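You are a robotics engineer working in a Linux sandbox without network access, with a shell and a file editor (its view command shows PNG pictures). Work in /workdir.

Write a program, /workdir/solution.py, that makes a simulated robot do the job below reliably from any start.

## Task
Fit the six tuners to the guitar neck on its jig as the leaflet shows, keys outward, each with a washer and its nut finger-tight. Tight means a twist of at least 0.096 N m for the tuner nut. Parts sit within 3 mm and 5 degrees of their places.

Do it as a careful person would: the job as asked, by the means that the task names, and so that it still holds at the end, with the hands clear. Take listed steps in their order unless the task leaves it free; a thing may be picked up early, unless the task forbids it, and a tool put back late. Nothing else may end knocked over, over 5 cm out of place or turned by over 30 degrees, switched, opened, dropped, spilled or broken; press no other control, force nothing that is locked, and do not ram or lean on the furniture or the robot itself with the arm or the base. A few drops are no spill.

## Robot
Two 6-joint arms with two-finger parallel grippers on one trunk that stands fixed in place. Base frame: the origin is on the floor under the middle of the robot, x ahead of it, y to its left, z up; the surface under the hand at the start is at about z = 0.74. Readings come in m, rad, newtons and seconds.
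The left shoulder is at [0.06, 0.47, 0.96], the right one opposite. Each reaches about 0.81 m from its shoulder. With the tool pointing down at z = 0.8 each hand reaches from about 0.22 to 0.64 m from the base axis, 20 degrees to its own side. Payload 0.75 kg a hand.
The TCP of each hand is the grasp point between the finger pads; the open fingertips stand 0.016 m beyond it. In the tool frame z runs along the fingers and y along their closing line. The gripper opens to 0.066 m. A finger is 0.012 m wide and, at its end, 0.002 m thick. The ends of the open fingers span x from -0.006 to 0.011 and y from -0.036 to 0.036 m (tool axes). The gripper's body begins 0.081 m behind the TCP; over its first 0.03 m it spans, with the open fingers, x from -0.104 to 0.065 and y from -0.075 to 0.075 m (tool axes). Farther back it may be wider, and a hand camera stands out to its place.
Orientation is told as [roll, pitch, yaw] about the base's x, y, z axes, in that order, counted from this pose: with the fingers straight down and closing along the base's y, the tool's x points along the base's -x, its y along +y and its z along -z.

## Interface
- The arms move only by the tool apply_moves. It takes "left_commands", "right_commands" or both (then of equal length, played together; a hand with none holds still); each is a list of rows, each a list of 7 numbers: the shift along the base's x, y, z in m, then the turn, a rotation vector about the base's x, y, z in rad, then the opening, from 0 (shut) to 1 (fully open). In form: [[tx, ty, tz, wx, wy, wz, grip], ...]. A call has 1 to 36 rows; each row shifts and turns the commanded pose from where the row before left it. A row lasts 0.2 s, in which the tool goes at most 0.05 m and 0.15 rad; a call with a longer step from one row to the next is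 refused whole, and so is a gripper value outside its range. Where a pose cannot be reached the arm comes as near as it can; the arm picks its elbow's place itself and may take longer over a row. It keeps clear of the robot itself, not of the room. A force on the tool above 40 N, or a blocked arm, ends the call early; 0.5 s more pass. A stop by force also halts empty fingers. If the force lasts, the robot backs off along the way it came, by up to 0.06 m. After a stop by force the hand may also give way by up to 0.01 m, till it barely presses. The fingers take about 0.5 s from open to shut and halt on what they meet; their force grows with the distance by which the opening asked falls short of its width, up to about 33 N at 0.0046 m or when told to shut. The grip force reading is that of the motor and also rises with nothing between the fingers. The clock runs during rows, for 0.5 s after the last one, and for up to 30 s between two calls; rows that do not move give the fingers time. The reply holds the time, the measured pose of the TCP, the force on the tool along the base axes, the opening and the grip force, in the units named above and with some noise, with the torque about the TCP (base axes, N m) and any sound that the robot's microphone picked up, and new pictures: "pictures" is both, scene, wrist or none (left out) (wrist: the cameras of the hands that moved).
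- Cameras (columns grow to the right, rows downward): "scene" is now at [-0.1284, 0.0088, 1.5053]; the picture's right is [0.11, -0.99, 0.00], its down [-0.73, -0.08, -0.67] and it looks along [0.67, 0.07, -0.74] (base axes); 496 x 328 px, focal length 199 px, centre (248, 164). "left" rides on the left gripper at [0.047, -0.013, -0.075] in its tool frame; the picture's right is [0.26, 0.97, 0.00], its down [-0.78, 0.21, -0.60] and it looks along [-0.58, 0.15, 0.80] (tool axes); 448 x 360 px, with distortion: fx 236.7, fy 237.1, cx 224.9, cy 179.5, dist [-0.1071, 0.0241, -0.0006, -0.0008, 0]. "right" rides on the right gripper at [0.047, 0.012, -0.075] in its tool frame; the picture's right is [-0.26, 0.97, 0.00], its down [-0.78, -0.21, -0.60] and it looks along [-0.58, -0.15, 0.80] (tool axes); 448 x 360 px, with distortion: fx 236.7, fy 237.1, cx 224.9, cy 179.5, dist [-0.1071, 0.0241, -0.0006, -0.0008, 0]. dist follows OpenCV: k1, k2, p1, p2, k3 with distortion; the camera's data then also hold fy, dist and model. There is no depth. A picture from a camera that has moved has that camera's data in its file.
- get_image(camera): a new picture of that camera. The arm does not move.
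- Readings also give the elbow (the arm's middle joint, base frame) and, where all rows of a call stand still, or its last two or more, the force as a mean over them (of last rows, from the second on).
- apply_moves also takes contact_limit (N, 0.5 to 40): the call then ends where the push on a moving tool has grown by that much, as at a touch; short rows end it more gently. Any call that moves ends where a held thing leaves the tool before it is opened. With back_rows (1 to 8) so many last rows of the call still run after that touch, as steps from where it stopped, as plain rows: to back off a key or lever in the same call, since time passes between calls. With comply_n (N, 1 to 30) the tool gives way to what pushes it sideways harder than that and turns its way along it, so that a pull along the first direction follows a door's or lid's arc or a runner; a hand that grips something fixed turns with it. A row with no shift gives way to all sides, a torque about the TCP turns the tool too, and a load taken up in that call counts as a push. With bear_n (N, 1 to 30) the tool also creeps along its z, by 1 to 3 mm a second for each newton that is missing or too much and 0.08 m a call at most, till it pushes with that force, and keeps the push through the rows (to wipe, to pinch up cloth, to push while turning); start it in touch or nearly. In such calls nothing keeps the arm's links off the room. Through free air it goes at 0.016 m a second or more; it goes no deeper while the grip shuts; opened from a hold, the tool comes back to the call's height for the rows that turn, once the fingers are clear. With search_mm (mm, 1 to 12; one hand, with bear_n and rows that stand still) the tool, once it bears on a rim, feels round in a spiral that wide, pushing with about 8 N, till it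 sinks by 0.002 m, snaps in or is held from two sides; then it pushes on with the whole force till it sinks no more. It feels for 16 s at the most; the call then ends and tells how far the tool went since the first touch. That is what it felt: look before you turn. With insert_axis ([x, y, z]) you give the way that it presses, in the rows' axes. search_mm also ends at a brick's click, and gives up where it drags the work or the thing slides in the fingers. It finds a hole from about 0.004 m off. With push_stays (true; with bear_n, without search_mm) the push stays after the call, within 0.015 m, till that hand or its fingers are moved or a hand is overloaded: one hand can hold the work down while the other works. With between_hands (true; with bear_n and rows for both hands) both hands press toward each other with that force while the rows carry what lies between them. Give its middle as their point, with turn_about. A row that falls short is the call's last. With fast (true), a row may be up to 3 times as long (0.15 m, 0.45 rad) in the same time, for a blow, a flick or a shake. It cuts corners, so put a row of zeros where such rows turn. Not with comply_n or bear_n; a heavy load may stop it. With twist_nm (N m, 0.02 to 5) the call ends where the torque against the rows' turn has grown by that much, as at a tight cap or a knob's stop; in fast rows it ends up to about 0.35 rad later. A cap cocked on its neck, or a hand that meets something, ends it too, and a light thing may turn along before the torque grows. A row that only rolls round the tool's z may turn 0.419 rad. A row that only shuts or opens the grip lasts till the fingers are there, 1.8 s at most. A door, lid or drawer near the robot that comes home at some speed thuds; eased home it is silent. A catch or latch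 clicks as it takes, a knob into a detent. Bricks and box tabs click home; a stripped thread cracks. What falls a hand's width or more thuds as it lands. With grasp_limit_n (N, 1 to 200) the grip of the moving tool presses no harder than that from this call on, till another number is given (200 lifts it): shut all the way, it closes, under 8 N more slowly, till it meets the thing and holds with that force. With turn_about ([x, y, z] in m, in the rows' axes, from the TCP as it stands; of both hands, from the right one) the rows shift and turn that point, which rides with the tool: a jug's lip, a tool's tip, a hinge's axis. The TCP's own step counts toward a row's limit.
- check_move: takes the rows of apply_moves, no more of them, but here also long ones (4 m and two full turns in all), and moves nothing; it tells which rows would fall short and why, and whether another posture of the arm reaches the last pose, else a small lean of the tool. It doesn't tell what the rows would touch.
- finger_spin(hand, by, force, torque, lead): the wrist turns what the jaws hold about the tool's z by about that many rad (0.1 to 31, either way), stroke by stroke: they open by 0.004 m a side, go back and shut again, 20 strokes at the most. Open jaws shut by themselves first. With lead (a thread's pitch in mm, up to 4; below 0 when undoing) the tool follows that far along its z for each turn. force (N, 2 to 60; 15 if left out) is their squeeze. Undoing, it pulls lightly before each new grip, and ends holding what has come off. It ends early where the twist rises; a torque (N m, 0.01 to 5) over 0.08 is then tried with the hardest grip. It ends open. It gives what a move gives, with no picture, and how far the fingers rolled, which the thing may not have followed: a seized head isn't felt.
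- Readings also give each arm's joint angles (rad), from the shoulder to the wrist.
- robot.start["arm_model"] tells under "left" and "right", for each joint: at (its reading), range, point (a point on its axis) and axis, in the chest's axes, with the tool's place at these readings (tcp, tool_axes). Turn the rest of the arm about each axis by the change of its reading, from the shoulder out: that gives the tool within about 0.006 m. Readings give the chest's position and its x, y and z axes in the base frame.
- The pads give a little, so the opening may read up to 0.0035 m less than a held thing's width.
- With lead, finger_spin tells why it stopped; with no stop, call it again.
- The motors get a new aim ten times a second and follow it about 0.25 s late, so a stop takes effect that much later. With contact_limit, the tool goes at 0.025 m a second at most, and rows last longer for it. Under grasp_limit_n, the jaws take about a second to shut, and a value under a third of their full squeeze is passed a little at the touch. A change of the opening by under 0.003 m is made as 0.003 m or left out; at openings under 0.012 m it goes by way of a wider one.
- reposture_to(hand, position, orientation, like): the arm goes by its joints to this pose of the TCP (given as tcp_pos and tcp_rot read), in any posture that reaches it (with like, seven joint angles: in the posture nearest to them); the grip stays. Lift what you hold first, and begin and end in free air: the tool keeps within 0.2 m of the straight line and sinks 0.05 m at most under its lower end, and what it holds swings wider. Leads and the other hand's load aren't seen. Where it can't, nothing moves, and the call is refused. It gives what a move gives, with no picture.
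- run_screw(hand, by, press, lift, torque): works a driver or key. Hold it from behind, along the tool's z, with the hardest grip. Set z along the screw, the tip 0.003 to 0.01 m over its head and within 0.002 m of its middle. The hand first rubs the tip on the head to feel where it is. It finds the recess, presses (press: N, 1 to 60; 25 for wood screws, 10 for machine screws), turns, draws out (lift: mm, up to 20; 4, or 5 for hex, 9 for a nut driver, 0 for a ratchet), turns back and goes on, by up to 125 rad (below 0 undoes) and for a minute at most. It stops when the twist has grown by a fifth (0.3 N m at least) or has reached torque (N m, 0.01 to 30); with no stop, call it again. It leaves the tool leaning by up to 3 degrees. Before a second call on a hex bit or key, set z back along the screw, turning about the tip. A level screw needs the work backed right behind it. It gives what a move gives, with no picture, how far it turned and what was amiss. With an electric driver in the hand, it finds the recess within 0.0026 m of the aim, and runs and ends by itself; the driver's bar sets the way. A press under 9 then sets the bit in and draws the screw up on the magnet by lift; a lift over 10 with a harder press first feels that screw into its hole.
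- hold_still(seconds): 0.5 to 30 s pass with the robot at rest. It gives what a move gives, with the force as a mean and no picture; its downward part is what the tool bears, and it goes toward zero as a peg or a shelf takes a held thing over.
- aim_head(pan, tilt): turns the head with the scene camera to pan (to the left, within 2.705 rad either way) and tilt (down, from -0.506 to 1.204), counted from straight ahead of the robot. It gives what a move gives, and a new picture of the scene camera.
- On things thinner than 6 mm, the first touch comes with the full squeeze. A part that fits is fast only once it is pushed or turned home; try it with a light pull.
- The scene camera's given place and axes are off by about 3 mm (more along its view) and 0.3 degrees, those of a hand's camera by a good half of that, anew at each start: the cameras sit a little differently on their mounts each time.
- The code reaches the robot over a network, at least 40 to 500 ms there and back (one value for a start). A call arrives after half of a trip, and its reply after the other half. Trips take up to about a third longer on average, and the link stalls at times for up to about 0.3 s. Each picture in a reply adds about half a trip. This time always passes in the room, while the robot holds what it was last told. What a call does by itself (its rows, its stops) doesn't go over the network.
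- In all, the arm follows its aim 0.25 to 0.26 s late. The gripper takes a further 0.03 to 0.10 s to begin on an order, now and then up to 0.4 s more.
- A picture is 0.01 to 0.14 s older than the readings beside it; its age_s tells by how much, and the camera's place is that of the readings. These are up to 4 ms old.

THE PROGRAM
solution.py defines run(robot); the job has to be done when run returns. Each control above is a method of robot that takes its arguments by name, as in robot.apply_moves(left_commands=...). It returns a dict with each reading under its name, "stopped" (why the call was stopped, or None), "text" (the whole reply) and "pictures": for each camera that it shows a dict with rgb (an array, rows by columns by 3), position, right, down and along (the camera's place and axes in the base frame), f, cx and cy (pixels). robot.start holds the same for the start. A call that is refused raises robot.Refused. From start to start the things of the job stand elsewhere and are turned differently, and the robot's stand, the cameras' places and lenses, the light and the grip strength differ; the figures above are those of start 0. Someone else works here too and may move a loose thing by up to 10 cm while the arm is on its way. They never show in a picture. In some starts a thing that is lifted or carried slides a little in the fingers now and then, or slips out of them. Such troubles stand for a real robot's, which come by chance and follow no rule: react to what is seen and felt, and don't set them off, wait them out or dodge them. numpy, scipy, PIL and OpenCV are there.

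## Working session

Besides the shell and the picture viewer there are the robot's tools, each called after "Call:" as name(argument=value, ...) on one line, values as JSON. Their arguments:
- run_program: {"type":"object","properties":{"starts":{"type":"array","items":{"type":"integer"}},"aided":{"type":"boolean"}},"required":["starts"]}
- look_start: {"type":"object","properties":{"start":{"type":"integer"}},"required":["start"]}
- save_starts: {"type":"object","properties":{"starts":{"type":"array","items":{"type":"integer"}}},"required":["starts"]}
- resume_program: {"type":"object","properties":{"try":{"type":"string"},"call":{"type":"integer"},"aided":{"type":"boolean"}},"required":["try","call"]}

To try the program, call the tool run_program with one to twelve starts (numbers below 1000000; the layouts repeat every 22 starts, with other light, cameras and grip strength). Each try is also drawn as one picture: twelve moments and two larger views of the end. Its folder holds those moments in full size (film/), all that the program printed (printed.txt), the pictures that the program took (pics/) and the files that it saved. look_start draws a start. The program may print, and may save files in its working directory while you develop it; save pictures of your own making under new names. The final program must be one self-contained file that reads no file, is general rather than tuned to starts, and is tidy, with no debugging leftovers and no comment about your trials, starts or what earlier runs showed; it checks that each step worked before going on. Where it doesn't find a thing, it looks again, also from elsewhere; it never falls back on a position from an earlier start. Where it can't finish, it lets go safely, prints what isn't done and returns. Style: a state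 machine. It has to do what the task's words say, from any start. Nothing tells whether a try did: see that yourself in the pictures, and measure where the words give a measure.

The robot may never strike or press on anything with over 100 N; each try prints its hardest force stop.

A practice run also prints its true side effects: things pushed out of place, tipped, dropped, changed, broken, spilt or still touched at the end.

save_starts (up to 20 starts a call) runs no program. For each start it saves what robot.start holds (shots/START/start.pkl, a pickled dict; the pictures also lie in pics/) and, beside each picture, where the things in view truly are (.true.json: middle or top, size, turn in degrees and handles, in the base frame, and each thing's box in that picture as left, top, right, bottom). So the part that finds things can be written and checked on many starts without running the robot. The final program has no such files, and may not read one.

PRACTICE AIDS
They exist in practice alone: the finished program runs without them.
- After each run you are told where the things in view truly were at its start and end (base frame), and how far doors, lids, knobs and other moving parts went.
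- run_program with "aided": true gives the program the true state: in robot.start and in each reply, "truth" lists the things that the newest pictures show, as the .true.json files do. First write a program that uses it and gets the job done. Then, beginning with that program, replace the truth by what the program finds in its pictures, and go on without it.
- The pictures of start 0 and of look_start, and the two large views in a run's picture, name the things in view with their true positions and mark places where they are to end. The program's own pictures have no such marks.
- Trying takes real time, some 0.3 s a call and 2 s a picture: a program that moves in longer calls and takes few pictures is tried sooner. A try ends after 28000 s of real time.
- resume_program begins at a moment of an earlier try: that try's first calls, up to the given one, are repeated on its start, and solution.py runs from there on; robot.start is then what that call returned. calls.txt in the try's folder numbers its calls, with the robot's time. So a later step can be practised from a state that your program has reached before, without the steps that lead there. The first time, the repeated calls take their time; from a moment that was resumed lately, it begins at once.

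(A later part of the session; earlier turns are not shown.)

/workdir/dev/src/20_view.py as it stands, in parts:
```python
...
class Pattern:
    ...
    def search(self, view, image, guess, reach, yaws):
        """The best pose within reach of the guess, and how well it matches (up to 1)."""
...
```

```bash
cd /workdir/dev; python3 rep.py 49 49; cat > ts.py <<'E'
import sys,glob,re
for d in sorted(glob.glob('/workdir/runs/%s_*'%sys.argv[1])):
    t=open(d+'/out.txt').read(); print('#',d[-8:]); plan=''
    for blk in re.split(r'== (?=seat_tuner|choose_tuner)',t):
        m=re.search(r'plan (\w).*lean (\S+) az (\S+).*seat (\d)',blk)
        if m: plan='%s %s/%s s%s'%m.groups()
        if not blk.startswith('seat_tuner'): continue
        g=lambda p:(lambda m:re.sub(r'(\.\d)\d+',r'\1',re.sub(' +',' ',' '.join(m.groups()))).replace('[ ','[').replace('.0,',',') if m else '-')(re.search(p,blk))
        ok='sits' in blk and 'retry' not in blk
        if len(sys.argv)>2 and ok and 'try 0' in blk: continue
        print(plan,'c'+g(r'corner (\d)'),'|',g(r'touch (.*)'),'|',g(r'slid (.*)'),'|',g(r'upright (\[.*?\]) \[.*?\] (.*)'),'|',g(r'truth \[\((\d+)'),g(r'sits \d+ (.*)'),'OK' if ok else 'XX')
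E
python3 ts.py 049
```

```text
#### 049_start0 last: slide_tuner [416] | pickT 5 seat 14 down 1 neck 0 0 ring 0 chkW 0 plans 0 chkN 0 strokes 0
#### 049_start10 last: slide_tuner [398] | pickT 6 seat 14 down 0 neck 0 0 ring 0 chkW 0 plans 0 chkN 0 strokes 0
   pick_tuner [387] | tuner not at its place
#### 049_start11 last: find_neck [389] (held) | pickT 9 seat 9 down 0 neck 0 0 ring 0 chkW 0 plans 0 chkN 0 strokes 0
   pick_tuner [186] | tuner not at its place
   pick_tuner [228] | tuner not at its place
#### 049_start13 last: slide_tuner [411] | pickT 4 seat 12 down 1 neck 0 0 ring 0 chkW 0 plans 0 chkN 0 strokes 0
#### 049_start19 last: finish [407] | pickT 6 seat 12 down 1 neck 0 0 ring 0 chkW 0 plans 0 chkN 0 strokes 0
   choose_tuner [391] | !! TROUBLE Trouble no tuner can be reached [391]
   choose_tuner [395] | !! TROUBLE Trouble no tuner can be reached [395]
   choose_tuner [399] | !! TROUBLE Trouble no tuner can be reached [399]
   choose_tuner [403] | !! TROUBLE Trouble no tuner can be reached [403]
#### 049_start2 last: search_tuners [402] | pickT 6 seat 13 down 1 neck 0 0 ring 0 chkW 0 plans 0 chkN 0 strokes 0
   seat_tuner [370] |  [375] apply_moves stopped: stopped in row 2 (right hand): the force on the tool passed its limit at 40 N (the readings are from
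   seat_tuner [370] | !! TROUBLE Trouble the hand met something [375]
   pick_tuner [399] | tuner not at its place
# 9_start0
r 30/240 s0 c0 | [-5.8 -1.3 1.0] [(11, 90, 754)] | [-5.4 -1.6 1.2] [(11, 90, 754)] | [-6.8 -0.7 -0.4] [(1, 90, 756)] | - - XX
r 30/240 s0 c1 | [-3.9 -4.8 -1.0] [(10, 91, 754)] | [0.6 3.0 -1.0] [(15, 91, 753)] | [0.7 4.6 -3.2] [(6, 91, 752)] | 0 0.7 0.7 OK
r 22/240 s2 c1 | [-3.9 -2.8 1.3] [(10, 91, 754)] | [0.5 3.6 0.5] [(13, 90, 753)] | [0.5 3.9 -3.1 ] [(6, 90, 753)] | - - XX
r 22/240 s2 c0 | [-3.4 -2.3 2.2] [(11, 90, 756)] | [2.7 2.8 1.3 ] [(11, 90, 756)] | [3.1 3.2 -2.8] [(3, 90, 755)] | - - XX
r 22/240 s2 c1 | [-2.0 -3.0 -0.4] [(9, 92, 754)] | [3.2 3.9 1.4] [(9, 92, 756)] | - | - - XX
r 22/240 s2 c0 | [-4.2 -2.2 -0.2] [(11, 88, 753)] | [-0.1 -1.0 1.2] [(12, 88, 755)] | - | - - XX
r 22/240 s2 c1 | [-2.3 -5.5 1.3] [(10, 90, 756)] | [3.1 2.6 1.1] [(9, 90, 756)] | [2.2 2.9 -2.1] [(1, 90, 756)] | - - XX
r 22/240 s2 c1 | [-2.1 -1.7 -0.3] [(10, 90, 753)] | [1.1 4.8 0.7] [(16, 91, 753)] | - | - - XX
r 22/240 s2 c0 | [-3.8 -2.1 -1.1 ] [(11, 89, 753)] | [-2.5 -2.0 -1.0] [(11, 89, 753)] | [-1.7 -1.0 -2.4] [(4, 90, 752)] | - - XX
r 22/240 s2 c3 | [-1.6 -3.1 0.5 ] [(13, 90, 751)] | [1.4 1.4 -1.8] [(13, 90, 748)] | [1.6 2.0 -4.1] [(4, 90, 752)] | 0 0.7 0.6 OK
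r -24/250 s1 c0 | [-0.2 -3.6 0.2] [(12, -91, 754)] | [-0.4 -2.4 0.5] [(12, -90, 754)] | [0.3 -3.1 -0.3] [(1, -90, 756)] | - - XX
r -24/250 s1 c3 | [-3.9 -2.3 0.2] [] | [-3.0 -2.1 0.7] [] | [-5.2 -1.3 0.2] [(1, -89, 756)] | - - XX
r -24/250 s1 c2 | [-4.9 -5.5 0.4] [] | [0.9 2.6 -0.8] [] | [1.3 3.5 -4.0] [(2, -91, 752)] | 0 0.6 0.6 OK
r 22/260 s4 c1 | - | - | - | - - XX
# _start10
l 12/270 s0 c1 | [-4.2 -1.4 0.6] [(11, 91, 754)] | [-3.2 -1.3 1.0] [(12, 92, 754)] | [-4.3 -0.7 -0.6] [(0, 90, 756)] | - - XX
l 12/270 s0 c0 | [-3.7 -5.1 -0.1] [(11, 89, 753)] | [0.6 1.4 -1.4] [(11, 89, 752)] | [0.9 2.0 -4.0] [(1, 90, 752)] | 0 0.7 0.7 OK
l -24/210 s1 c0 | [-2.8 -3.7 -0.3] [(10, -92, 754)] | [-0.9 0.7 -2.3] [(11, -92, 752)] | [-0.7 1.8 -4.3] [(3, -91, 751)] | 0 0.6 0.6 OK
r 30/250 s2 c3 | [-3.5 -2.9 1.7 ] [(10, 90, 752)] | [2.4 2.8 2.5] [(10, 90, 752)] | - | - - XX
r 30/250 s2 c1 | [-4.7 -5.7 -0.2] [(12, 91, 754)] | [2.3 1.0 -1.1] [(12, 91, 753)] | [2.2 1.3 -2.7] [(1, 89, 754)] | - - XX
r 30/250 s2 c0 | [-2.6 -3.6 1.9] [(10, 91, 756)] | [3.4 6.5 7.2] [(10, 91, 761)] | - | - - XX
r 30/250 s2 c3 | [-2.3 -0.6 0.2] [(11, 87, 751)] | [6.6 5.3 5.6] [(11, 87, 756)] | - | - - XX
r 30/250 s2 c1 | [-4.4 -5.1 -0.1] [(13, 90, 754)] | [2.0 1.1 -2.1 ] [(12, 90, 752)] | [2.4 1.5 -4.4] [(1, 89, 752)] | 0 0.8 0.6 OK
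r -24/250 s3 c0 | [-3.4 -4.1 0.6] [(11, -91, 753)] | [3.3 3.2 2.4] [(11, -91, 756)] | - | - - XX
r -24/250 s3 c2 | [-3.4 -3.6 2.2] [(12, -89, 751)] | [1.2 1.8 1.7] [(13, -90, 750)] | [2.5 2.2 -2.2] [(1, -91, 756)] | - - XX
r -24/250 s3 c0 | [-4.2 -3.6 1.8] [(13, -88, 755)] | [5.2 2.8 5.8 ] [(13, -88, 759)] | - | - - XX
r -24/250 s3 c2 | [-4.2 -1.3 0.8] [(12, -91, 750)] | [2.5 4.1 2.6 ] [(12, -91, 752)] | - | - - XX
r -24/250 s3 c0 | [-1.7 -4.4 0.6] [(13, -90, 753)] | [-0.4 1.3 -0.6 ] [(12, -90, 752)] | [-0.6 0.7 -3.8] [(2, -89, 752)] | 0 0.6 0.6 OK
r 22/250 s4 c1 | [-4.2 -4.8 0.7] [(10, 91, 754)] | [2.3 1.0 -1.0] [(10, 91, 752)] | [2.6 1.5 -4.2 ] [(2, 89, 752)] | - - XX
# _start11
r 12/260 s0 c1 | [-4.5 -3.8 -2.7] [(9, 91, 754)] | [1.3 0.8 -2.8] [(12, 91, 753)] | [1.9 2.0 -3.2] [(5, 90, 752)] | 0 0.7 0.7 OK
r 0/100 s1 c0 | [-1.4 -5.0 -1.8] [(10, -90, 754)] | [-1.8 -3.3 -2. ] [(10, -89, 754)] | [-0.1 -3.8 -0.5] [(1, -90, 756)] | - - XX
r 0/100 s1 c2 | [-2.5 -1.8 -0.4] [] | [3.2 3.7 0.7] [] | - | - - XX
r 0/100 s1 c3 | [-3.5 -1.1 -1.9] [] | [-3.0 -0.2 -1.9] [] | [-3.2 1.5 -0.1] [(3, -90, 755)] | - - XX
r 0/100 s1 c0 | [-3.3 -2.8 -2.0] [(8, -93, 754)] | [-2.1 -0.6 -1.3] [(8, -92, 754)] | [-1.5 0.4 -4.0] [(2, -91, 752)] | 0 0.7 0.5 OK
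r 0/130 s2 c1 | [-3.3 -3.9 -1.0] [(9, 91, 754)] | [0.7 -1.0 -2.0] [(11, 90, 753)] | [0.4 -1.3 -4.3] [(1, 89, 751)] | 0 0.8 0.7 OK
r 0/130 s4 c1 | [-3.6 -3.6 -1.8] [(10, 91, 754)] | [0.7 -0.9 -1.7] [(11, 90, 754)] | [0.4 -1.2 -4.5] [(2, 89, 751)] | 0 0.8 0.7 OK
r 12/100 s3 c0 | [-1.9 -3.3 -1.1] [(11, -90, 753)] | [-0.9 -0.7 -1.5] [(11, -90, 753)] | [-0.9 -0.0 -3.9] [(0, -90, 752)] | 0 0.6 0.5 OK
r 38/80 s5 c0 | [-1.4 -4.2 -2.4] [(11, -91, 753)] | [-1.5 -1.6 -2.4] [(11, -89, 753)] | [-1.1 -0.8 -4.4] [(1, -90, 752)] | 0 0.6 0.6 OK
# _start13
l 22/130 s0 c0 | [-5.9 -4.8 1.6] [(15, 88, 754)] | [2.7 0.5 -0.6] [(13, 88, 752)] | [3.6 1.5 -3.0] [(3, 90, 753)] | - - XX
l 22/130 s0 c3 | [-3.2 -1.6 -1.5 ] [(6, 90, 750)] | [1.3 3.0 -0.3] [(18, 88, 746)] | - | - - XX
l 22/130 s0 c2 | [-2.4 -3.7 -0.0] [(10, 91, 751)] | [-2.4 -3.4 0.2] [(10, 90, 750)] | [-1.2 -4.2 -0.0] [(0, 90, 756)] | - - XX
l 22/130 s0 c3 | [-1.2 -2.7 0.0] [(12, 90, 751)] | [2.5 3.1 0.3 ] [(25, 88, 746)] | [5.4 6.8 0.0] [(18, 91, 749)] | - - XX
l 22/130 s0 c2 | [0.2 -2.9 -2. ] [(11, 91, 751)] | [6.0 4.5 -1.7] [(11, 91, 751)] | [6.9 4.5 -1.0] [(5, 91, 754)] | - - XX
l 22/130 s0 c0 | [-2.8 -3.9 0.2] [(12, 88, 753)] | [3.1 0.7 -0.9] [(14, 88, 752)] | [3.3 1.0 -3.6] [(4, 89, 752)] | 0 0.9 0.7 OK
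r 38/240 s2 c0 | [-7.2 -1.9 1.9] [(11, 91, 754)] | [-7.4 -1.8 2.2] [(11, 90, 754)] | [-9.1 -0.4 -1.0] [(2, 91, 755)] | - - XX
r 38/240 s2 c1 | [-5.8 -6.0 1.3] [(10, 92, 754)] | [0.3 2.2 -0.8] [(9, 91, 752)] | [1.4 3.4 -3.8] [(2, 90, 752)] | 0 0.7 0.6 OK
l -24/190 s1 c1 | [-1.5 -2.5 2.1] [(17, -86, 751)] | [-0.3 -2.1 2.5] [(17, -87, 751)] | [-0.3 -2.0 -2.4] [(8, -89, 752)] | - - XX
l -24/190 s1 c1 | [-2.3 -2.7 2.9] [(17, -86, 752)] | [-1.8 -1.7 2.9] [(17, -87, 752)] | [-0.8 -1.8 -3.1] [(6, -88, 752)] | - - XX
l -24/190 s1 c2 | [-5.7 -2.4 2.6] [(6, -86, 753)] | [-0.4 1.8 2.3] [(6, -85, 753)] | [-2.1 2.8 0.4] [(4, -87, 756)] | - - XX
l -24/190 s1 c3 | - | - | - | - - XX
# _start19
l 12/170 s0 c1 | [-4.5 -2.1 -1.1] [(11, 92, 754)] | [0.1 1.4 -2. ] [(11, 92, 753)] | [0.5 1.6 -4.5] [(1, 91, 752)] | 0 0.8 0.7 OK
r -24/230 s1 c0 | [-2.2 -2.8 -0.4] [(11, -90, 753)] | [-0.4 1.6 -0.6] [(11, -90, 753)] | [-0.9 1.8 -4.3] [(0, -90, 752)] | 0 0.7 0.6 OK
r 22/260 s2 c0 | [-2.1 -3.5 0.2] [(11, 91, 753)] | [-1.0 -0.7 -1.0] [(12, 90, 752)] | [-1.5 0.2 -3.8] [(0, 90, 752)] | 0 0.9 0.6 OK
r 12/260 s4 c1 | [-2.4 -2.1 -0.3] [(9, 90, 754)] | [0.2 2.9 0.4] [(16, 92, 753)] | [-0.6 2.6 -1.8] [(8, 91, 752)] | - - XX
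r 12/260 s4 c0 | [-2.8 -3.4 -0.9] [(12, 88, 753)] | [-1.5 0.5 0.6] [(12, 87, 755)] | - | - - XX
r 12/260 s4 c1 | [-2.0 -3.0 0.3] [(10, 91, 754)] | [3.3 3.5 1.5] [(9, 91, 756)] | - | - - XX
r 12/260 s4 c1 | [-2.6 -1.5 -3.0] [(7, 89, 752)] | [-0.4 2. -1.6] [(15, 91, 752)] | - | - - XX
r 12/260 s4 c1 | [-3.8 -4.2 0.6] [(19, 90, 752)] | [-0.6 2.1 3.1] [(18, 90, 755)] | - | - - XX
r 12/260 s4 c1 | [-2.1 -0.6 -1.4] [(10, 90, 752)] | [0.0 2.4 0.9] [(17, 92, 753)] | - | - - XX
r 12/260 s4 c0 | [-2.0 -3.5 2.6] [(10, 89, 756)] | [4.6 4.1 5.6] [(10, 89, 759)] | - | - - XX
r 12/260 s4 c3 | [-2.2 -5.9 2.6] [(18, 89, 751)] | [1.7 -0.0 1.4] [(18, 89, 750)] | [1.8 0.7 -4.4 ] [(9, 89, 752)] | 12 0.7 0.6 OK
r 12/100 s3 c0 | [-0.9 -4.9 -0.0] [(11, -90, 753)] | [1.2 -0.4 -0.5] [(11, -90, 753)] | [1.4 -0.6 -3.7] [(1, -90, 752)] | 0 0.5 0.4 OK
# 9_start2
l -12/100 s0 c0 | [-3.7 -2.9 0.9] [(10, 90, 753)] | [0.5 -0.7 1.6] [(13, 88, 754)] | [0.3 0.6 -0.0] [(3, 89, 756)] | - - XX
l -12/100 s0 c1 | [-2.2 -3.5 -1.3 ] [(13, 88, 753)] | [-1.0 -2.1 -0.9] [(13, 89, 753)] | [-1.3 -0.9 0.0] [(4, 88, 755)] | - - XX
l -12/100 s0 c2 | [-1.2 -3.8 -1.2] [] | [1.2 -3.2 -2.8] [] | [1.6 -3.7 -3.2] [(4, 89, 751)] | 0 0.7 0.5 OK
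l -24/230 s1 c1 | [-0.3 -3.2 -1.4] [(9, -89, 752)] | [-0.3 -3.0 -1.2 ] [(10, -89, 752)] | [-0.3 -3.0 -2.5] [(1, -89, 752)] | - - XX
l -24/230 s1 c0 | [-2.4 -3.6 0.0] [(11, -90, 753)] | [-0.4 0.8 -0.7] [(12, -90, 753)] | [-0.0 2.5 -3.6] [(2, -89, 752)] | 0 0.6 0.6 OK
r 38/250 s2 c3 | [-4.3 -1.9 1.3] [] | [6.6 2.1 9. ] [] | - | - - XX
r 38/250 s2 c0 | [-3.2 0.8 -1.0] [(11, 89, 753)] | [-3.4 0.8 -0.9] [(11, 89, 753)] | [-4.3 1.1 -0.3] [(1, 89, 756)] | - - XX
r 38/250 s2 c3 | [-2.4 -2.1 -1.4] [] | [4.3 3.3 0.6 ] [] | - | - - XX
r 38/250 s2 c3 | [-3.7 -1.4 -0.7] [] | [4.0 6.6 3.4] [] | - | - - XX
r 38/250 s2 c0 | [-3.0 -3.6 -0.9] [(10, 90, 754)] | [-0.5 0.2 -2.4] [(11, 89, 752)] | [-0.6 1.1 -4.4] [(0, 90, 752)] | 0 0.7 0.6 OK
r 30/80 s3 c0 | [-2.8 -4.3 2.6] [(11, -93, 758)] | [4.8 1.9 6.2] [(11, -93, 762)] | - | - - XX
r 30/80 s3 c2 | [-3.4 -2.8 -1.1] [(12, -92, 749)] | [-0.4 1.9 -0.2] [(17, -89, 748)] | - | - - XX
r 30/80 s3 c3 | - | - | - | - - XX
```

```bash
cd /workdir/dev; ls; wc -l src/*
```

```text
a1.py
a10.py
a11.py
a12.py
a2.py
a3.py
a4.py
a5.py
a6.py
a7.py
a8.py
a9.py
arm0.py
b.sh
b1.py
c1.py
c10.py
c11.py
c12.py
c13.py
c14.py
c15.py
c16.py
c2.py
c3.py
c4.py
c5.py
c6.py
c7.py
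c8.py
c9.py
d1.py
d10.py
d11.py
d12.py
d2.py
d3.py
d4.py
d5.py
d6.py
d7.py
d8.py
d9.py
devtail.py
e1.py
e2.py
e3.py
e4.py
e5.py
e6.py
e7.py
e8.py
e9.py
ed.py
f.sh
f1.py
f2.py
f3.py
f4.py
f5.py
g1.py
geo.py
h1.py
kin.py
lay.pkl
lay.py
lg.py
main.py
main2.py
main3.py
mainT.py
mont.py
mv.py
n1.py
n2.py
n3.py
n4.py
p.sh
par.py
plot.py
poses.pkl
pre.py
pre2.py
q.sh
r1.py
r2.py
r3.py
rep.py
s1.py
s2.py
s3.py
src
t1.py
t2.py
ts.py
u1.py
u2.py
vis0.py
w1.py
w10.py
w11.py
w12.py
w13.py
w14.py
w15.py
w1v.py
w2.py
w3.py
w4.py
w5.py
w6.py
w7.py
w8.py
w9.py
xlib.py
z1.py
z2.py
  164 src/00_base.py
   47 src/05_gripper.py
  219 src/10_hand.py
  188 src/20_view.py
  102 src/30_fingers_plate.py
  105 src/40_tuner.py
   29 src/45_neck.py
   73 src/50_board.py
   43 src/60_room.py
  188 src/70_job.py
  223 src/71_tuners.py
  109 src/72_neck.py
  115 src/74_rings.py
  118 src/76_nuts.py
    9 src/80_recover.py
    0 src/90_run.py
 1732 total
```

```bash
cd /workdir/dev; cat src/00_base.py src/05_gripper.py src/10_hand.py
```

```text
"""Fit six tuners, washers and nuts to a guitar neck on its jig."""

import cv2
import numpy as np
from scipy.ndimage import map_coordinates
from scipy.optimize import least_squares
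from scipy.spatial import ConvexHull
from scipy.spatial.transform import Rotation

MM = 0.001
DEG = np.pi / 180
UP = np.array([0.0, 0.0, 1.0])
TABLE = 0.74


class Trouble(Exception):
    """A step could not be carried out."""


class Lost(Trouble):
    """The part is no longer between the fingers."""


# ---------------------------------------------------------------- geometry

def norm(v, axis=None):
    return np.linalg.norm(v, axis=axis)


def unit(v):
    return v / np.maximum(np.linalg.norm(v, axis=-1, keepdims=True), 1e-12)


def wrap(angle, period=2 * np.pi):
    return (angle + period / 2) % period - period / 2


def rot_z(a):
    c, s = np.cos(a), np.sin(a)
    return np.array([[c, -s, 0], [s, c, 0], [0, 0, 1.0]])


def rot_y(a):
    c, s = np.cos(a), np.sin(a)
    return np.array([[c, 0, s], [0, 1.0, 0], [-s, 0, c]])


def rot(vector):
    return cv2.Rodrigues(np.asarray(vector, float))[0]


def rotvec(matrix):
    return Rotation.from_matrix(matrix).as_rotvec()


def frame(R=np.eye(3), p=(0, 0, 0)):
    T = np.eye(4)
    T[:3, :3], T[:3, 3] = R, p
    return T


def flat(p, yaw=0.0):
    return frame(rot_z(yaw), p)


def inverse(T):
    return frame(T[:3, :3].T, -T[:3, :3].T @ T[:3, 3])


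def place(T, points):
    return np.asarray(points, float) @ T[:3, :3].T + T[:3, 3]


def moved(T, shift):
    T = T.copy()
    T[..., :3, 3] += shift
    return T


def raised(T, height):
    return moved(T, UP * height)


def turned(T, R, about):
    return frame(R @ T[:3, :3], about + R @ (T[:3, 3] - about))


def yaw_of(T):
    return np.arctan2(T[1, 0], T[0, 0])


def heading(T):
    """A tool pose's yaw, whatever its lean."""
    return np.arctan2(-T[0, 1], T[1, 1])


def tilt_of(T):
    return np.arccos(np.clip(T[2, 2], -1, 1))


def angle_between(A, B):
    return norm(rotvec(A[:3, :3] @ B[:3, :3].T))


def between(start, goal, step=0.02):
    """Poses along the straight line from start to goal, the start left out."""
    shift, turn = goal[:3, 3] - start[:3, 3], rotvec(goal[:3, :3] @ start[:3, :3].T)
    count = int(max(norm(shift) / step, norm(turn) / 0.1) + 0.99)
    return [frame(rot(turn * k) @ start[:3, :3], start[:3, 3] + shift * k) for k in np.arange(1, count + 1) / max(count, 1)]


def attitude(yaw, lean):
    """Tool axes; a positive lean turns the hand camera towards looking straight down."""
    return rot_z(yaw) @ rot_y(np.pi + lean)


def tool_at(point, R, held=(0, 0, 0)):
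    """The tool pose with axes R that puts the tool-frame point `held` at `point`."""
    return frame(R, np.asarray(point) - R @ np.asarray(held, float))


def rectangle(x0, x1, y0, y1):
    return np.array([[x0, y0], [x1, y0], [x1, y1], [x0, y1]])


def circle(centre, radius, count):
    """Points, tangents and outward normals round a level circle."""
    angles = np.arange(count) * 2 * np.pi / count
    normals = np.c_[np.cos(angles), np.sin(angles), np.zeros(count)]
    return np.asarray(centre) + normals * radius, np.cross(UP, normals), normals


def polygon(corners, z, spacing, trim=0.12):
    """Points, tangents and outward normals along an anticlockwise polygon at the level z."""
    corners = np.c_[np.asarray(corners, float), np.full(len(corners), z)]
    points, tangents = [], []
    for a, b in zip(corners, np.roll(corners, -1, 0)):
        ks = np.linspace(trim, 1 - trim, max(int(norm(b - a) / spacing), 2))[:, None]
        points.append(a + (b - a) * ks)
        tangents.append(np.tile(unit(b - a), (len(ks), 1)))
    tangents = np.vstack(tangents)
    return np.vstack(points), tangents, np.cross(tangents, UP)


def joined(parts):
    return [np.vstack(column) for column in zip(*parts)]


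def prism(corners, z0, z1):
    return np.array([[x, y, z] for x, y in np.asarray(corners)[:, :2] for z in (z0, z1)])


def cylinder(radius, z0, z1):
    return prism(circle((0, 0, 0), radius, 12)[0], z0, z1)


def lattice(xs, ys, zs):
    return np.stack(np.meshgrid(xs, ys, zs, indexing="ij"), -1).reshape(-1, 3)


def steps(low, high, step):
    return np.linspace(low, high, int(np.ceil((high - low) / step)) + 1)


# ---------------------------------------------------------------- the gripper's shape (tool frame)

TIP_X, TIP_Z = (-0.0025, 0.0094), 0.0152
PAD = np.array([0.0034, 0, 0.0092])
FULL_OPENING, FULL_GRIP = 0.066, 200
HAND_BODY = [prism(rectangle(-0.035, 0.035, -0.080, 0.080), -0.2, -0.060),
             prism(rectangle(0.030, 0.067, -0.040, 0.040), -0.105, -0.075),
             prism(rectangle(-0.110, -0.030, -0.040, 0.040), -0.145, -0.092)]


def tips_at(point, yaw, lean):
    """The tool pose with the pads either side of the upright through the point, and the fingers' lowest corner level with it."""
    return tool_at(point + UP * 0.006 * (np.cos(lean) + abs(np.sin(lean))), attitude(yaw, lean), PAD)


def finger_hull(side, opening):
    half = opening / 2
    corners = []
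    for back, low, high, thick in ((0, 0, 0, 0.003), (0.02, -0.0072, 0.0035, 0.0115), (0.045, -0.0165, 0.011, 0.024),
                                   (0.066, -0.0245, 0.019, 0.045)):
        corners += [[x, side * (half + y), TIP_Z - back]
                    for x in (TIP_X[0] + low, TIP_X[1] + high) for y in (0.109 * back, thick)]
    return np.array(corners)


class Shape:
    """The gripper at one opening, as convex solids."""

    def __init__(self, opening):
        solids = [finger_hull(-1, opening), finger_hull(1, opening), *HAND_BODY]
        self.corners = np.vstack(solids)
        self.faces = [np.unique(ConvexHull(solid).equations.round(6), axis=0) for solid in solids]

    def lowest(self, T):
        return place(T, self.corners)[:, 2].min()

    def clearance(self, T, points):
        """The least gap to the table and to the given points; negative where they overlap."""
        local = place(inverse(T), points)
        local = local[(np.abs(local - [-0.02, 0, -0.09]) < [0.105, 0.095, 0.125]).all(1)]
        gaps = [(local @ faces[:, :3].T + faces[:, 3]).max(1).min(initial=0.015) for faces in self.faces]
        return min(self.lowest(T) - TABLE, *gaps)


OPEN_HAND = Shape(FULL_OPENING)


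# ---------------------------------------------------------------- arms

UPPER_ARM, FOREARM, WRIST_TO_TCP = 0.30594, 0.300, 0.1997
CREEP = 0.07
STAND_FRONT, STAND_TOP = 0.167, 0.824
LEAFLET_SIZE, LEAFLET_SLOPE = (0.21, 0.265), 0.45
CLEAR_LEVEL = TABLE + 0.075


class Hand:
    """One arm: its kinematics, its calibration and moves that allow for joint friction.

    `joints` are the angles as the motors read them; poses are true ones, with the calibration
    applied. `slack` is how far each joint's aim is ahead of the joint.
    """

    def __init__(self, robot, name):
        self.robot, self.name = robot, name
        start = robot.start
        self.shoulder = np.add(start["arm_model"][name]["point"][1], start["chest position"])
        self.offsets, self.shift, self.tip = np.zeros(6), np.zeros(3), np.zeros(3)
        self.slack = np.zeros(6)
        self.grip = 1.0
        self.leaflet = None
        self.note(start)
        self.given_mount = inverse(self.forward(self.joints)) @ camera_pose(start["pictures"][name])
        self.mount = self.given_mount

    def forward(self, q):
        upper = rot_z(q[0]) @ rot_y(q[1])
        fore = upper @ rot_y(q[2])
        R = fore @ rot_z(q[3]) @ rot_y(q[4]) @ rot_z(q[5])
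        return frame(R, self.shoulder + UPPER_ARM * upper[:, 2] + FOREARM * fore[:, 2] + WRIST_TO_TCP * R[:, 2])

    def backward(self, T):
        """The joint angles for a pose, or for each of a stack of poses."""
        x, y, z = np.moveaxis(T[..., :3, 3] - WRIST_TO_TCP * T[..., :3, 2] - self.shoulder, -1, 0)
        elbow = np.arccos(np.clip((x * x + y * y + z * z - UPPER_ARM ** 2 - FOREARM ** 2) / (2 * UPPER_ARM * FOREARM), -1, 1))
        waist = np.arctan2(y, x)
        lift = np.arctan2(np.hypot(x, y), z) - np.arctan2(FOREARM * np.sin(elbow), UPPER_ARM + FOREARM * np.cos(elbow))
        fore = Rotation.from_euler("ZY", np.stack([waist, lift + elbow], -1).reshape(-1, 2)).inv().as_matrix()
        M = fore.reshape(T[..., :3, :3].shape) @ T[..., :3, :3]
        return np.stack([waist, lift, elbow, np.arctan2(M[..., 1, 2], M[..., 0, 2]), np.arccos(np.clip(M[..., 2, 2], -1, 1)),
                         np.arctan2(M[..., 2, 1], -M[..., 2, 0])], -1)

    def jacobian(self, q):
        upper = rot_z(q[0]) @ rot_y(q[1])
        fore = upper @ rot_y(q[2])
        T = self.forward(q)
        elbow = self.shoulder + UPPER_ARM * upper[:, 2]
        wrist = elbow + FOREARM * fore[:, 2]
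        axes = np.array([UP, upper[:, 1], upper[:, 1], fore[:, 2], (fore @ rot_z(q[3]))[:, 1], T[:3, 2]])
        arms = T[:3, 3] - np.array([self.shoulder, self.shoulder, elbow, wrist, wrist, wrist])
        return np.vstack([np.cross(axes, arms).T, axes.T])

    def pose_at(self, q):
        return moved(self.forward(q + self.offsets), self.shift) @ flat(self.tip)

    def joints_for(self, T):
        return self.backward(moved(T @ flat(-self.tip), -self.shift)) - self.offsets

    @property
    def pose(self):
        return self.pose_at(self.joints)

    def margin(self, T):
        """How far (roughly in rad) a pose, or each of a stack, lies inside the arm's range."""
        waist, lift, elbow, twist, bend, roll = np.moveaxis(self.joints_for(T), -1, 0)
        span = UPPER_ARM * np.sin(lift) + FOREARM * np.sin(lift + elbow)
        return np.min([elbow - 0.42, (1.4 - lift) * 2, (span - 0.2) * 8, 2.95 - np.abs(roll), 1.9 - np.abs(twist),
                       bend - 0.27, 2.05 - bend, 1.0 - waist * np.sign(self.shoulder[1])], axis=0)

    def friction(self, q):
        return np.array([6.3, 6.0 + 9.5 * np.sin(max(q[1], 0)), 8.3, 2.2, 2.2, 5.2]) * 0.001

    def aim_for(self, q, slack):
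        """The commanded pose that holds the joints at q against gravity."""
        span = UPPER_ARM * np.sin(q[1]) + FOREARM * np.sin(q[1] + q[2])
        return self.forward(q + slack + [0, -0.045 * span, 0, 0, 0, 0])

    def note(self, reply):
        R = Rotation.from_euler("xyz", reply[self.name + "_tcp_rot"]).as_matrix() @ rot_y(np.pi)
        self.joints = self.backward(frame(R, reply[self.name + "_tcp_pos"]))
        self.opening = reply[self.name + "_opening"]
        self.reply = reply
        return reply

    def send(self, rows, **options):
        rows = np.array(rows, float)
        rows[:, :6] = np.diff(np.round(np.cumsum(rows[:, :6], 0), 4), axis=0, prepend=0)
        for first in range(0, len(rows), 36):
            chunk = rows[first:first + 36].tolist()
            reply = self.note(self.robot.apply_moves(**{self.name + "_commands": chunk}, **options))
            if reply["stopped"]:
                self.slack = np.zeros(6)
                if "left the tool" in reply["stopped"]:
                    raise Lost("a part slipped out of the fingers")
                if "torque grew" not in reply["stopped"]:
                    raise Trouble("the hand met something")
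                break
        return reply

    def rows_through(self, poses, pace=1.0, since=None):
        """Rows that take the tool through the poses, with each joint's friction taken up ahead.

        While something holds the tool back, the rows must go on from the pose last asked for, `since`.
        """
        q, rows = self.joints if since is None else self.joints_for(since), []
        aim = self.aim_for(q, self.slack)
        for T in poses:
            target = self.joints_for(T)
            limit = self.friction(target) * 0.9
            self.slack = np.clip(self.slack + 6 * (target - q), -limit, limit)
            new = self.aim_for(target, self.slack)
            shift, turn = new[:3, 3] - aim[:3, 3], rotvec(new[:3, :3] @ aim[:3, :3].T)
            parts = int(max(norm(shift) / (0.045 * pace), norm(turn) / (0.145 * pace))) + 1
            rows += [[*shift / parts, *turn / parts, self.grip]] * parts
            q, aim = target, new
        return rows

    def follow(self, poses, pace=1.0, since=None, **options):
        return self.send(self.rows_through(poses, pace, since), **options)

    def go(self, goal, step=0.02, **options):
        """Go to the goal in a straight line."""
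        return self.follow(between(self.pose, goal, step) or [goal], **options)

    def allows(self, T):
        """Whether the robot would let the tool go from here to the pose."""
        aim, new = self.aim_for(self.joints, self.slack), self.aim_for(self.joints_for(T), 0)
        row = [*(new - aim)[:3, 3], *rotvec(new[:3, :3] @ aim[:3, :3].T), self.grip]
        return "short" not in self.robot.check_move(**{self.name + "_commands": [np.round(row, 4).tolist()]})["text"]

    def swing(self, start, goal):
        """Poses from start to goal: the wrist goes straight and the hand's joints turn evenly."""
        a, b = self.joints_for(start), self.joints_for(goal)
        wrists = [T[:3, 3] - WRIST_TO_TCP * T[:3, 2] for T in (start, goal)]
        count = int(max(norm(goal[:3, 3] - start[:3, 3]) / 0.035, (norm((b - a)[3:]) + abs(b[0] - a[0])) / 0.125)) + 1
        poses = []
        for k in np.arange(1, count + 1) / count:
            T = self.pose_at(a + (b - a) * k)
            T[:3, 3] = wrists[0] + (wrists[1] - wrists[0]) * k + WRIST_TO_TCP * T[:3, 2]
            T[2, 3] = start[2, 3] + (goal[2, 3] - start[2, 3]) * k
            poses.append(T)
        return poses

    def keep_off(self, T, height):
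        """The pose lifted over the height and over the robot's stand, and drawn back from the leaflet."""
        T = raised(T, max(height - OPEN_HAND.lowest(T), 0))
        if self.leaflet is not None:
            x, y, z = place(inverse(self.leaflet) @ T, OPEN_HAND.corners).T
            depth = (x - LEAFLET_SLOPE * z + 0.02)[(np.abs(y) < LEAFLET_SIZE[0] + 0.03) & (z < LEAFLET_SIZE[1] + 0.03)]
            T = moved(T, -self.leaflet[:3, 0] * depth.max(initial=0))
        x, _, z = place(T, OPEN_HAND.corners).T
        return raised(T, (STAND_TOP + 0.02 - z[x < STAND_FRONT + 0.02]).max(initial=0))

    def travel(self, goal, height=CLEAR_LEVEL, **options):
        """Rise until the gripper is over the height, cross over and come down on the goal."""
        here = self.pose
        top, over = self.keep_off(here, height), self.keep_off(goal, height)
        poses = between(here, top) + [self.keep_off(T, height) for T in self.swing(top, over)] + between(over, goal, 0.012)
        return self.follow(poses, **options)

    def nudge(self, shift, held=(0, 0, 0), **options):
        """One small straight step, sized so that the tool-frame point `held` moves by `shift` in spite of friction."""
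        q, J = self.joints, self.jacobian(self.joints)
        to_joints, limit = np.linalg.inv(J)[:, :3], self.friction(q) * 0.92
        to_point = J[:3] + np.cross(J[3:].T, self.pose[:3, :3] @ held).T

        def motion(step):
            lead = self.slack + to_joints @ step
            return lead - np.clip(lead, -limit, limit) * (1 - CREEP)

        step = np.array(shift, float)
        for _ in range(80):
            step += 0.6 * (shift - to_point @ motion(step))
        step = np.round(step * min(1, 0.03 / max(norm(step), 1e-9)), 4)
        lead, expected = self.slack + to_joints @ step, motion(step)
        reply = self.send([[*step, 0, 0, 0, self.grip]], **options)
        if not reply["stopped"]:
            self.slack = np.clip(lead - 0.65 * expected - 0.35 * (self.joints - q), -limit, limit)
        return reply

    def error(self, goal, held):
        return place(goal, held) - place(self.pose, held)

    def settle(self, goal, held=(0, 0, 0), across=0.4 * MM, height=0.8 * MM, angle=0.7 * DEG, tries=14):
        """Bring the tool-frame point `held` to where the goal pose has it."""
        for _ in range(3):
            if angle_between(goal, self.pose) > angle:
                self.go(goal)
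        for _ in range(tries):
            e = self.error(goal, held)
            if norm(e[:2]) < across and abs(e[2]) < height:
                return True
            if abs(e[2]) < height / 2:
                e[2] = 0
            self.nudge(e * 0.9, held)
        return False

    def straddle(self, goal, width, tolerance):
        """Settle with the jaws narrowed round a part. Moving them shakes the joints, so the place is checked after that."""
        for k in range(8):
            self.settle(goal, PAD, across=0.5 * MM, height=0.7 * MM, angle=1.5 * DEG if k == 0 else np.pi, tries=8)
            self.set_opening(width + (0.0045, 0.008)[k % 2])
            if (np.abs(self.error(goal, PAD) @ rot_z(heading(goal))) < tolerance).all():
                break

    def set_opening(self, width, **options):
        self.grip = float(np.clip(width / FULL_OPENING, 0, 1))
        return self.send([[0, 0, 0, 0, 0, 0, self.grip]], **options)

    def look(self):
        """A picture from the hand camera, with the camera's calibrated pose."""
        picture = self.robot.get_image(camera=self.name)["pictures"][self.name]
        self.joints = self.backward(camera_pose(picture) @ inverse(self.given_mount))
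        return View(picture, self)
```

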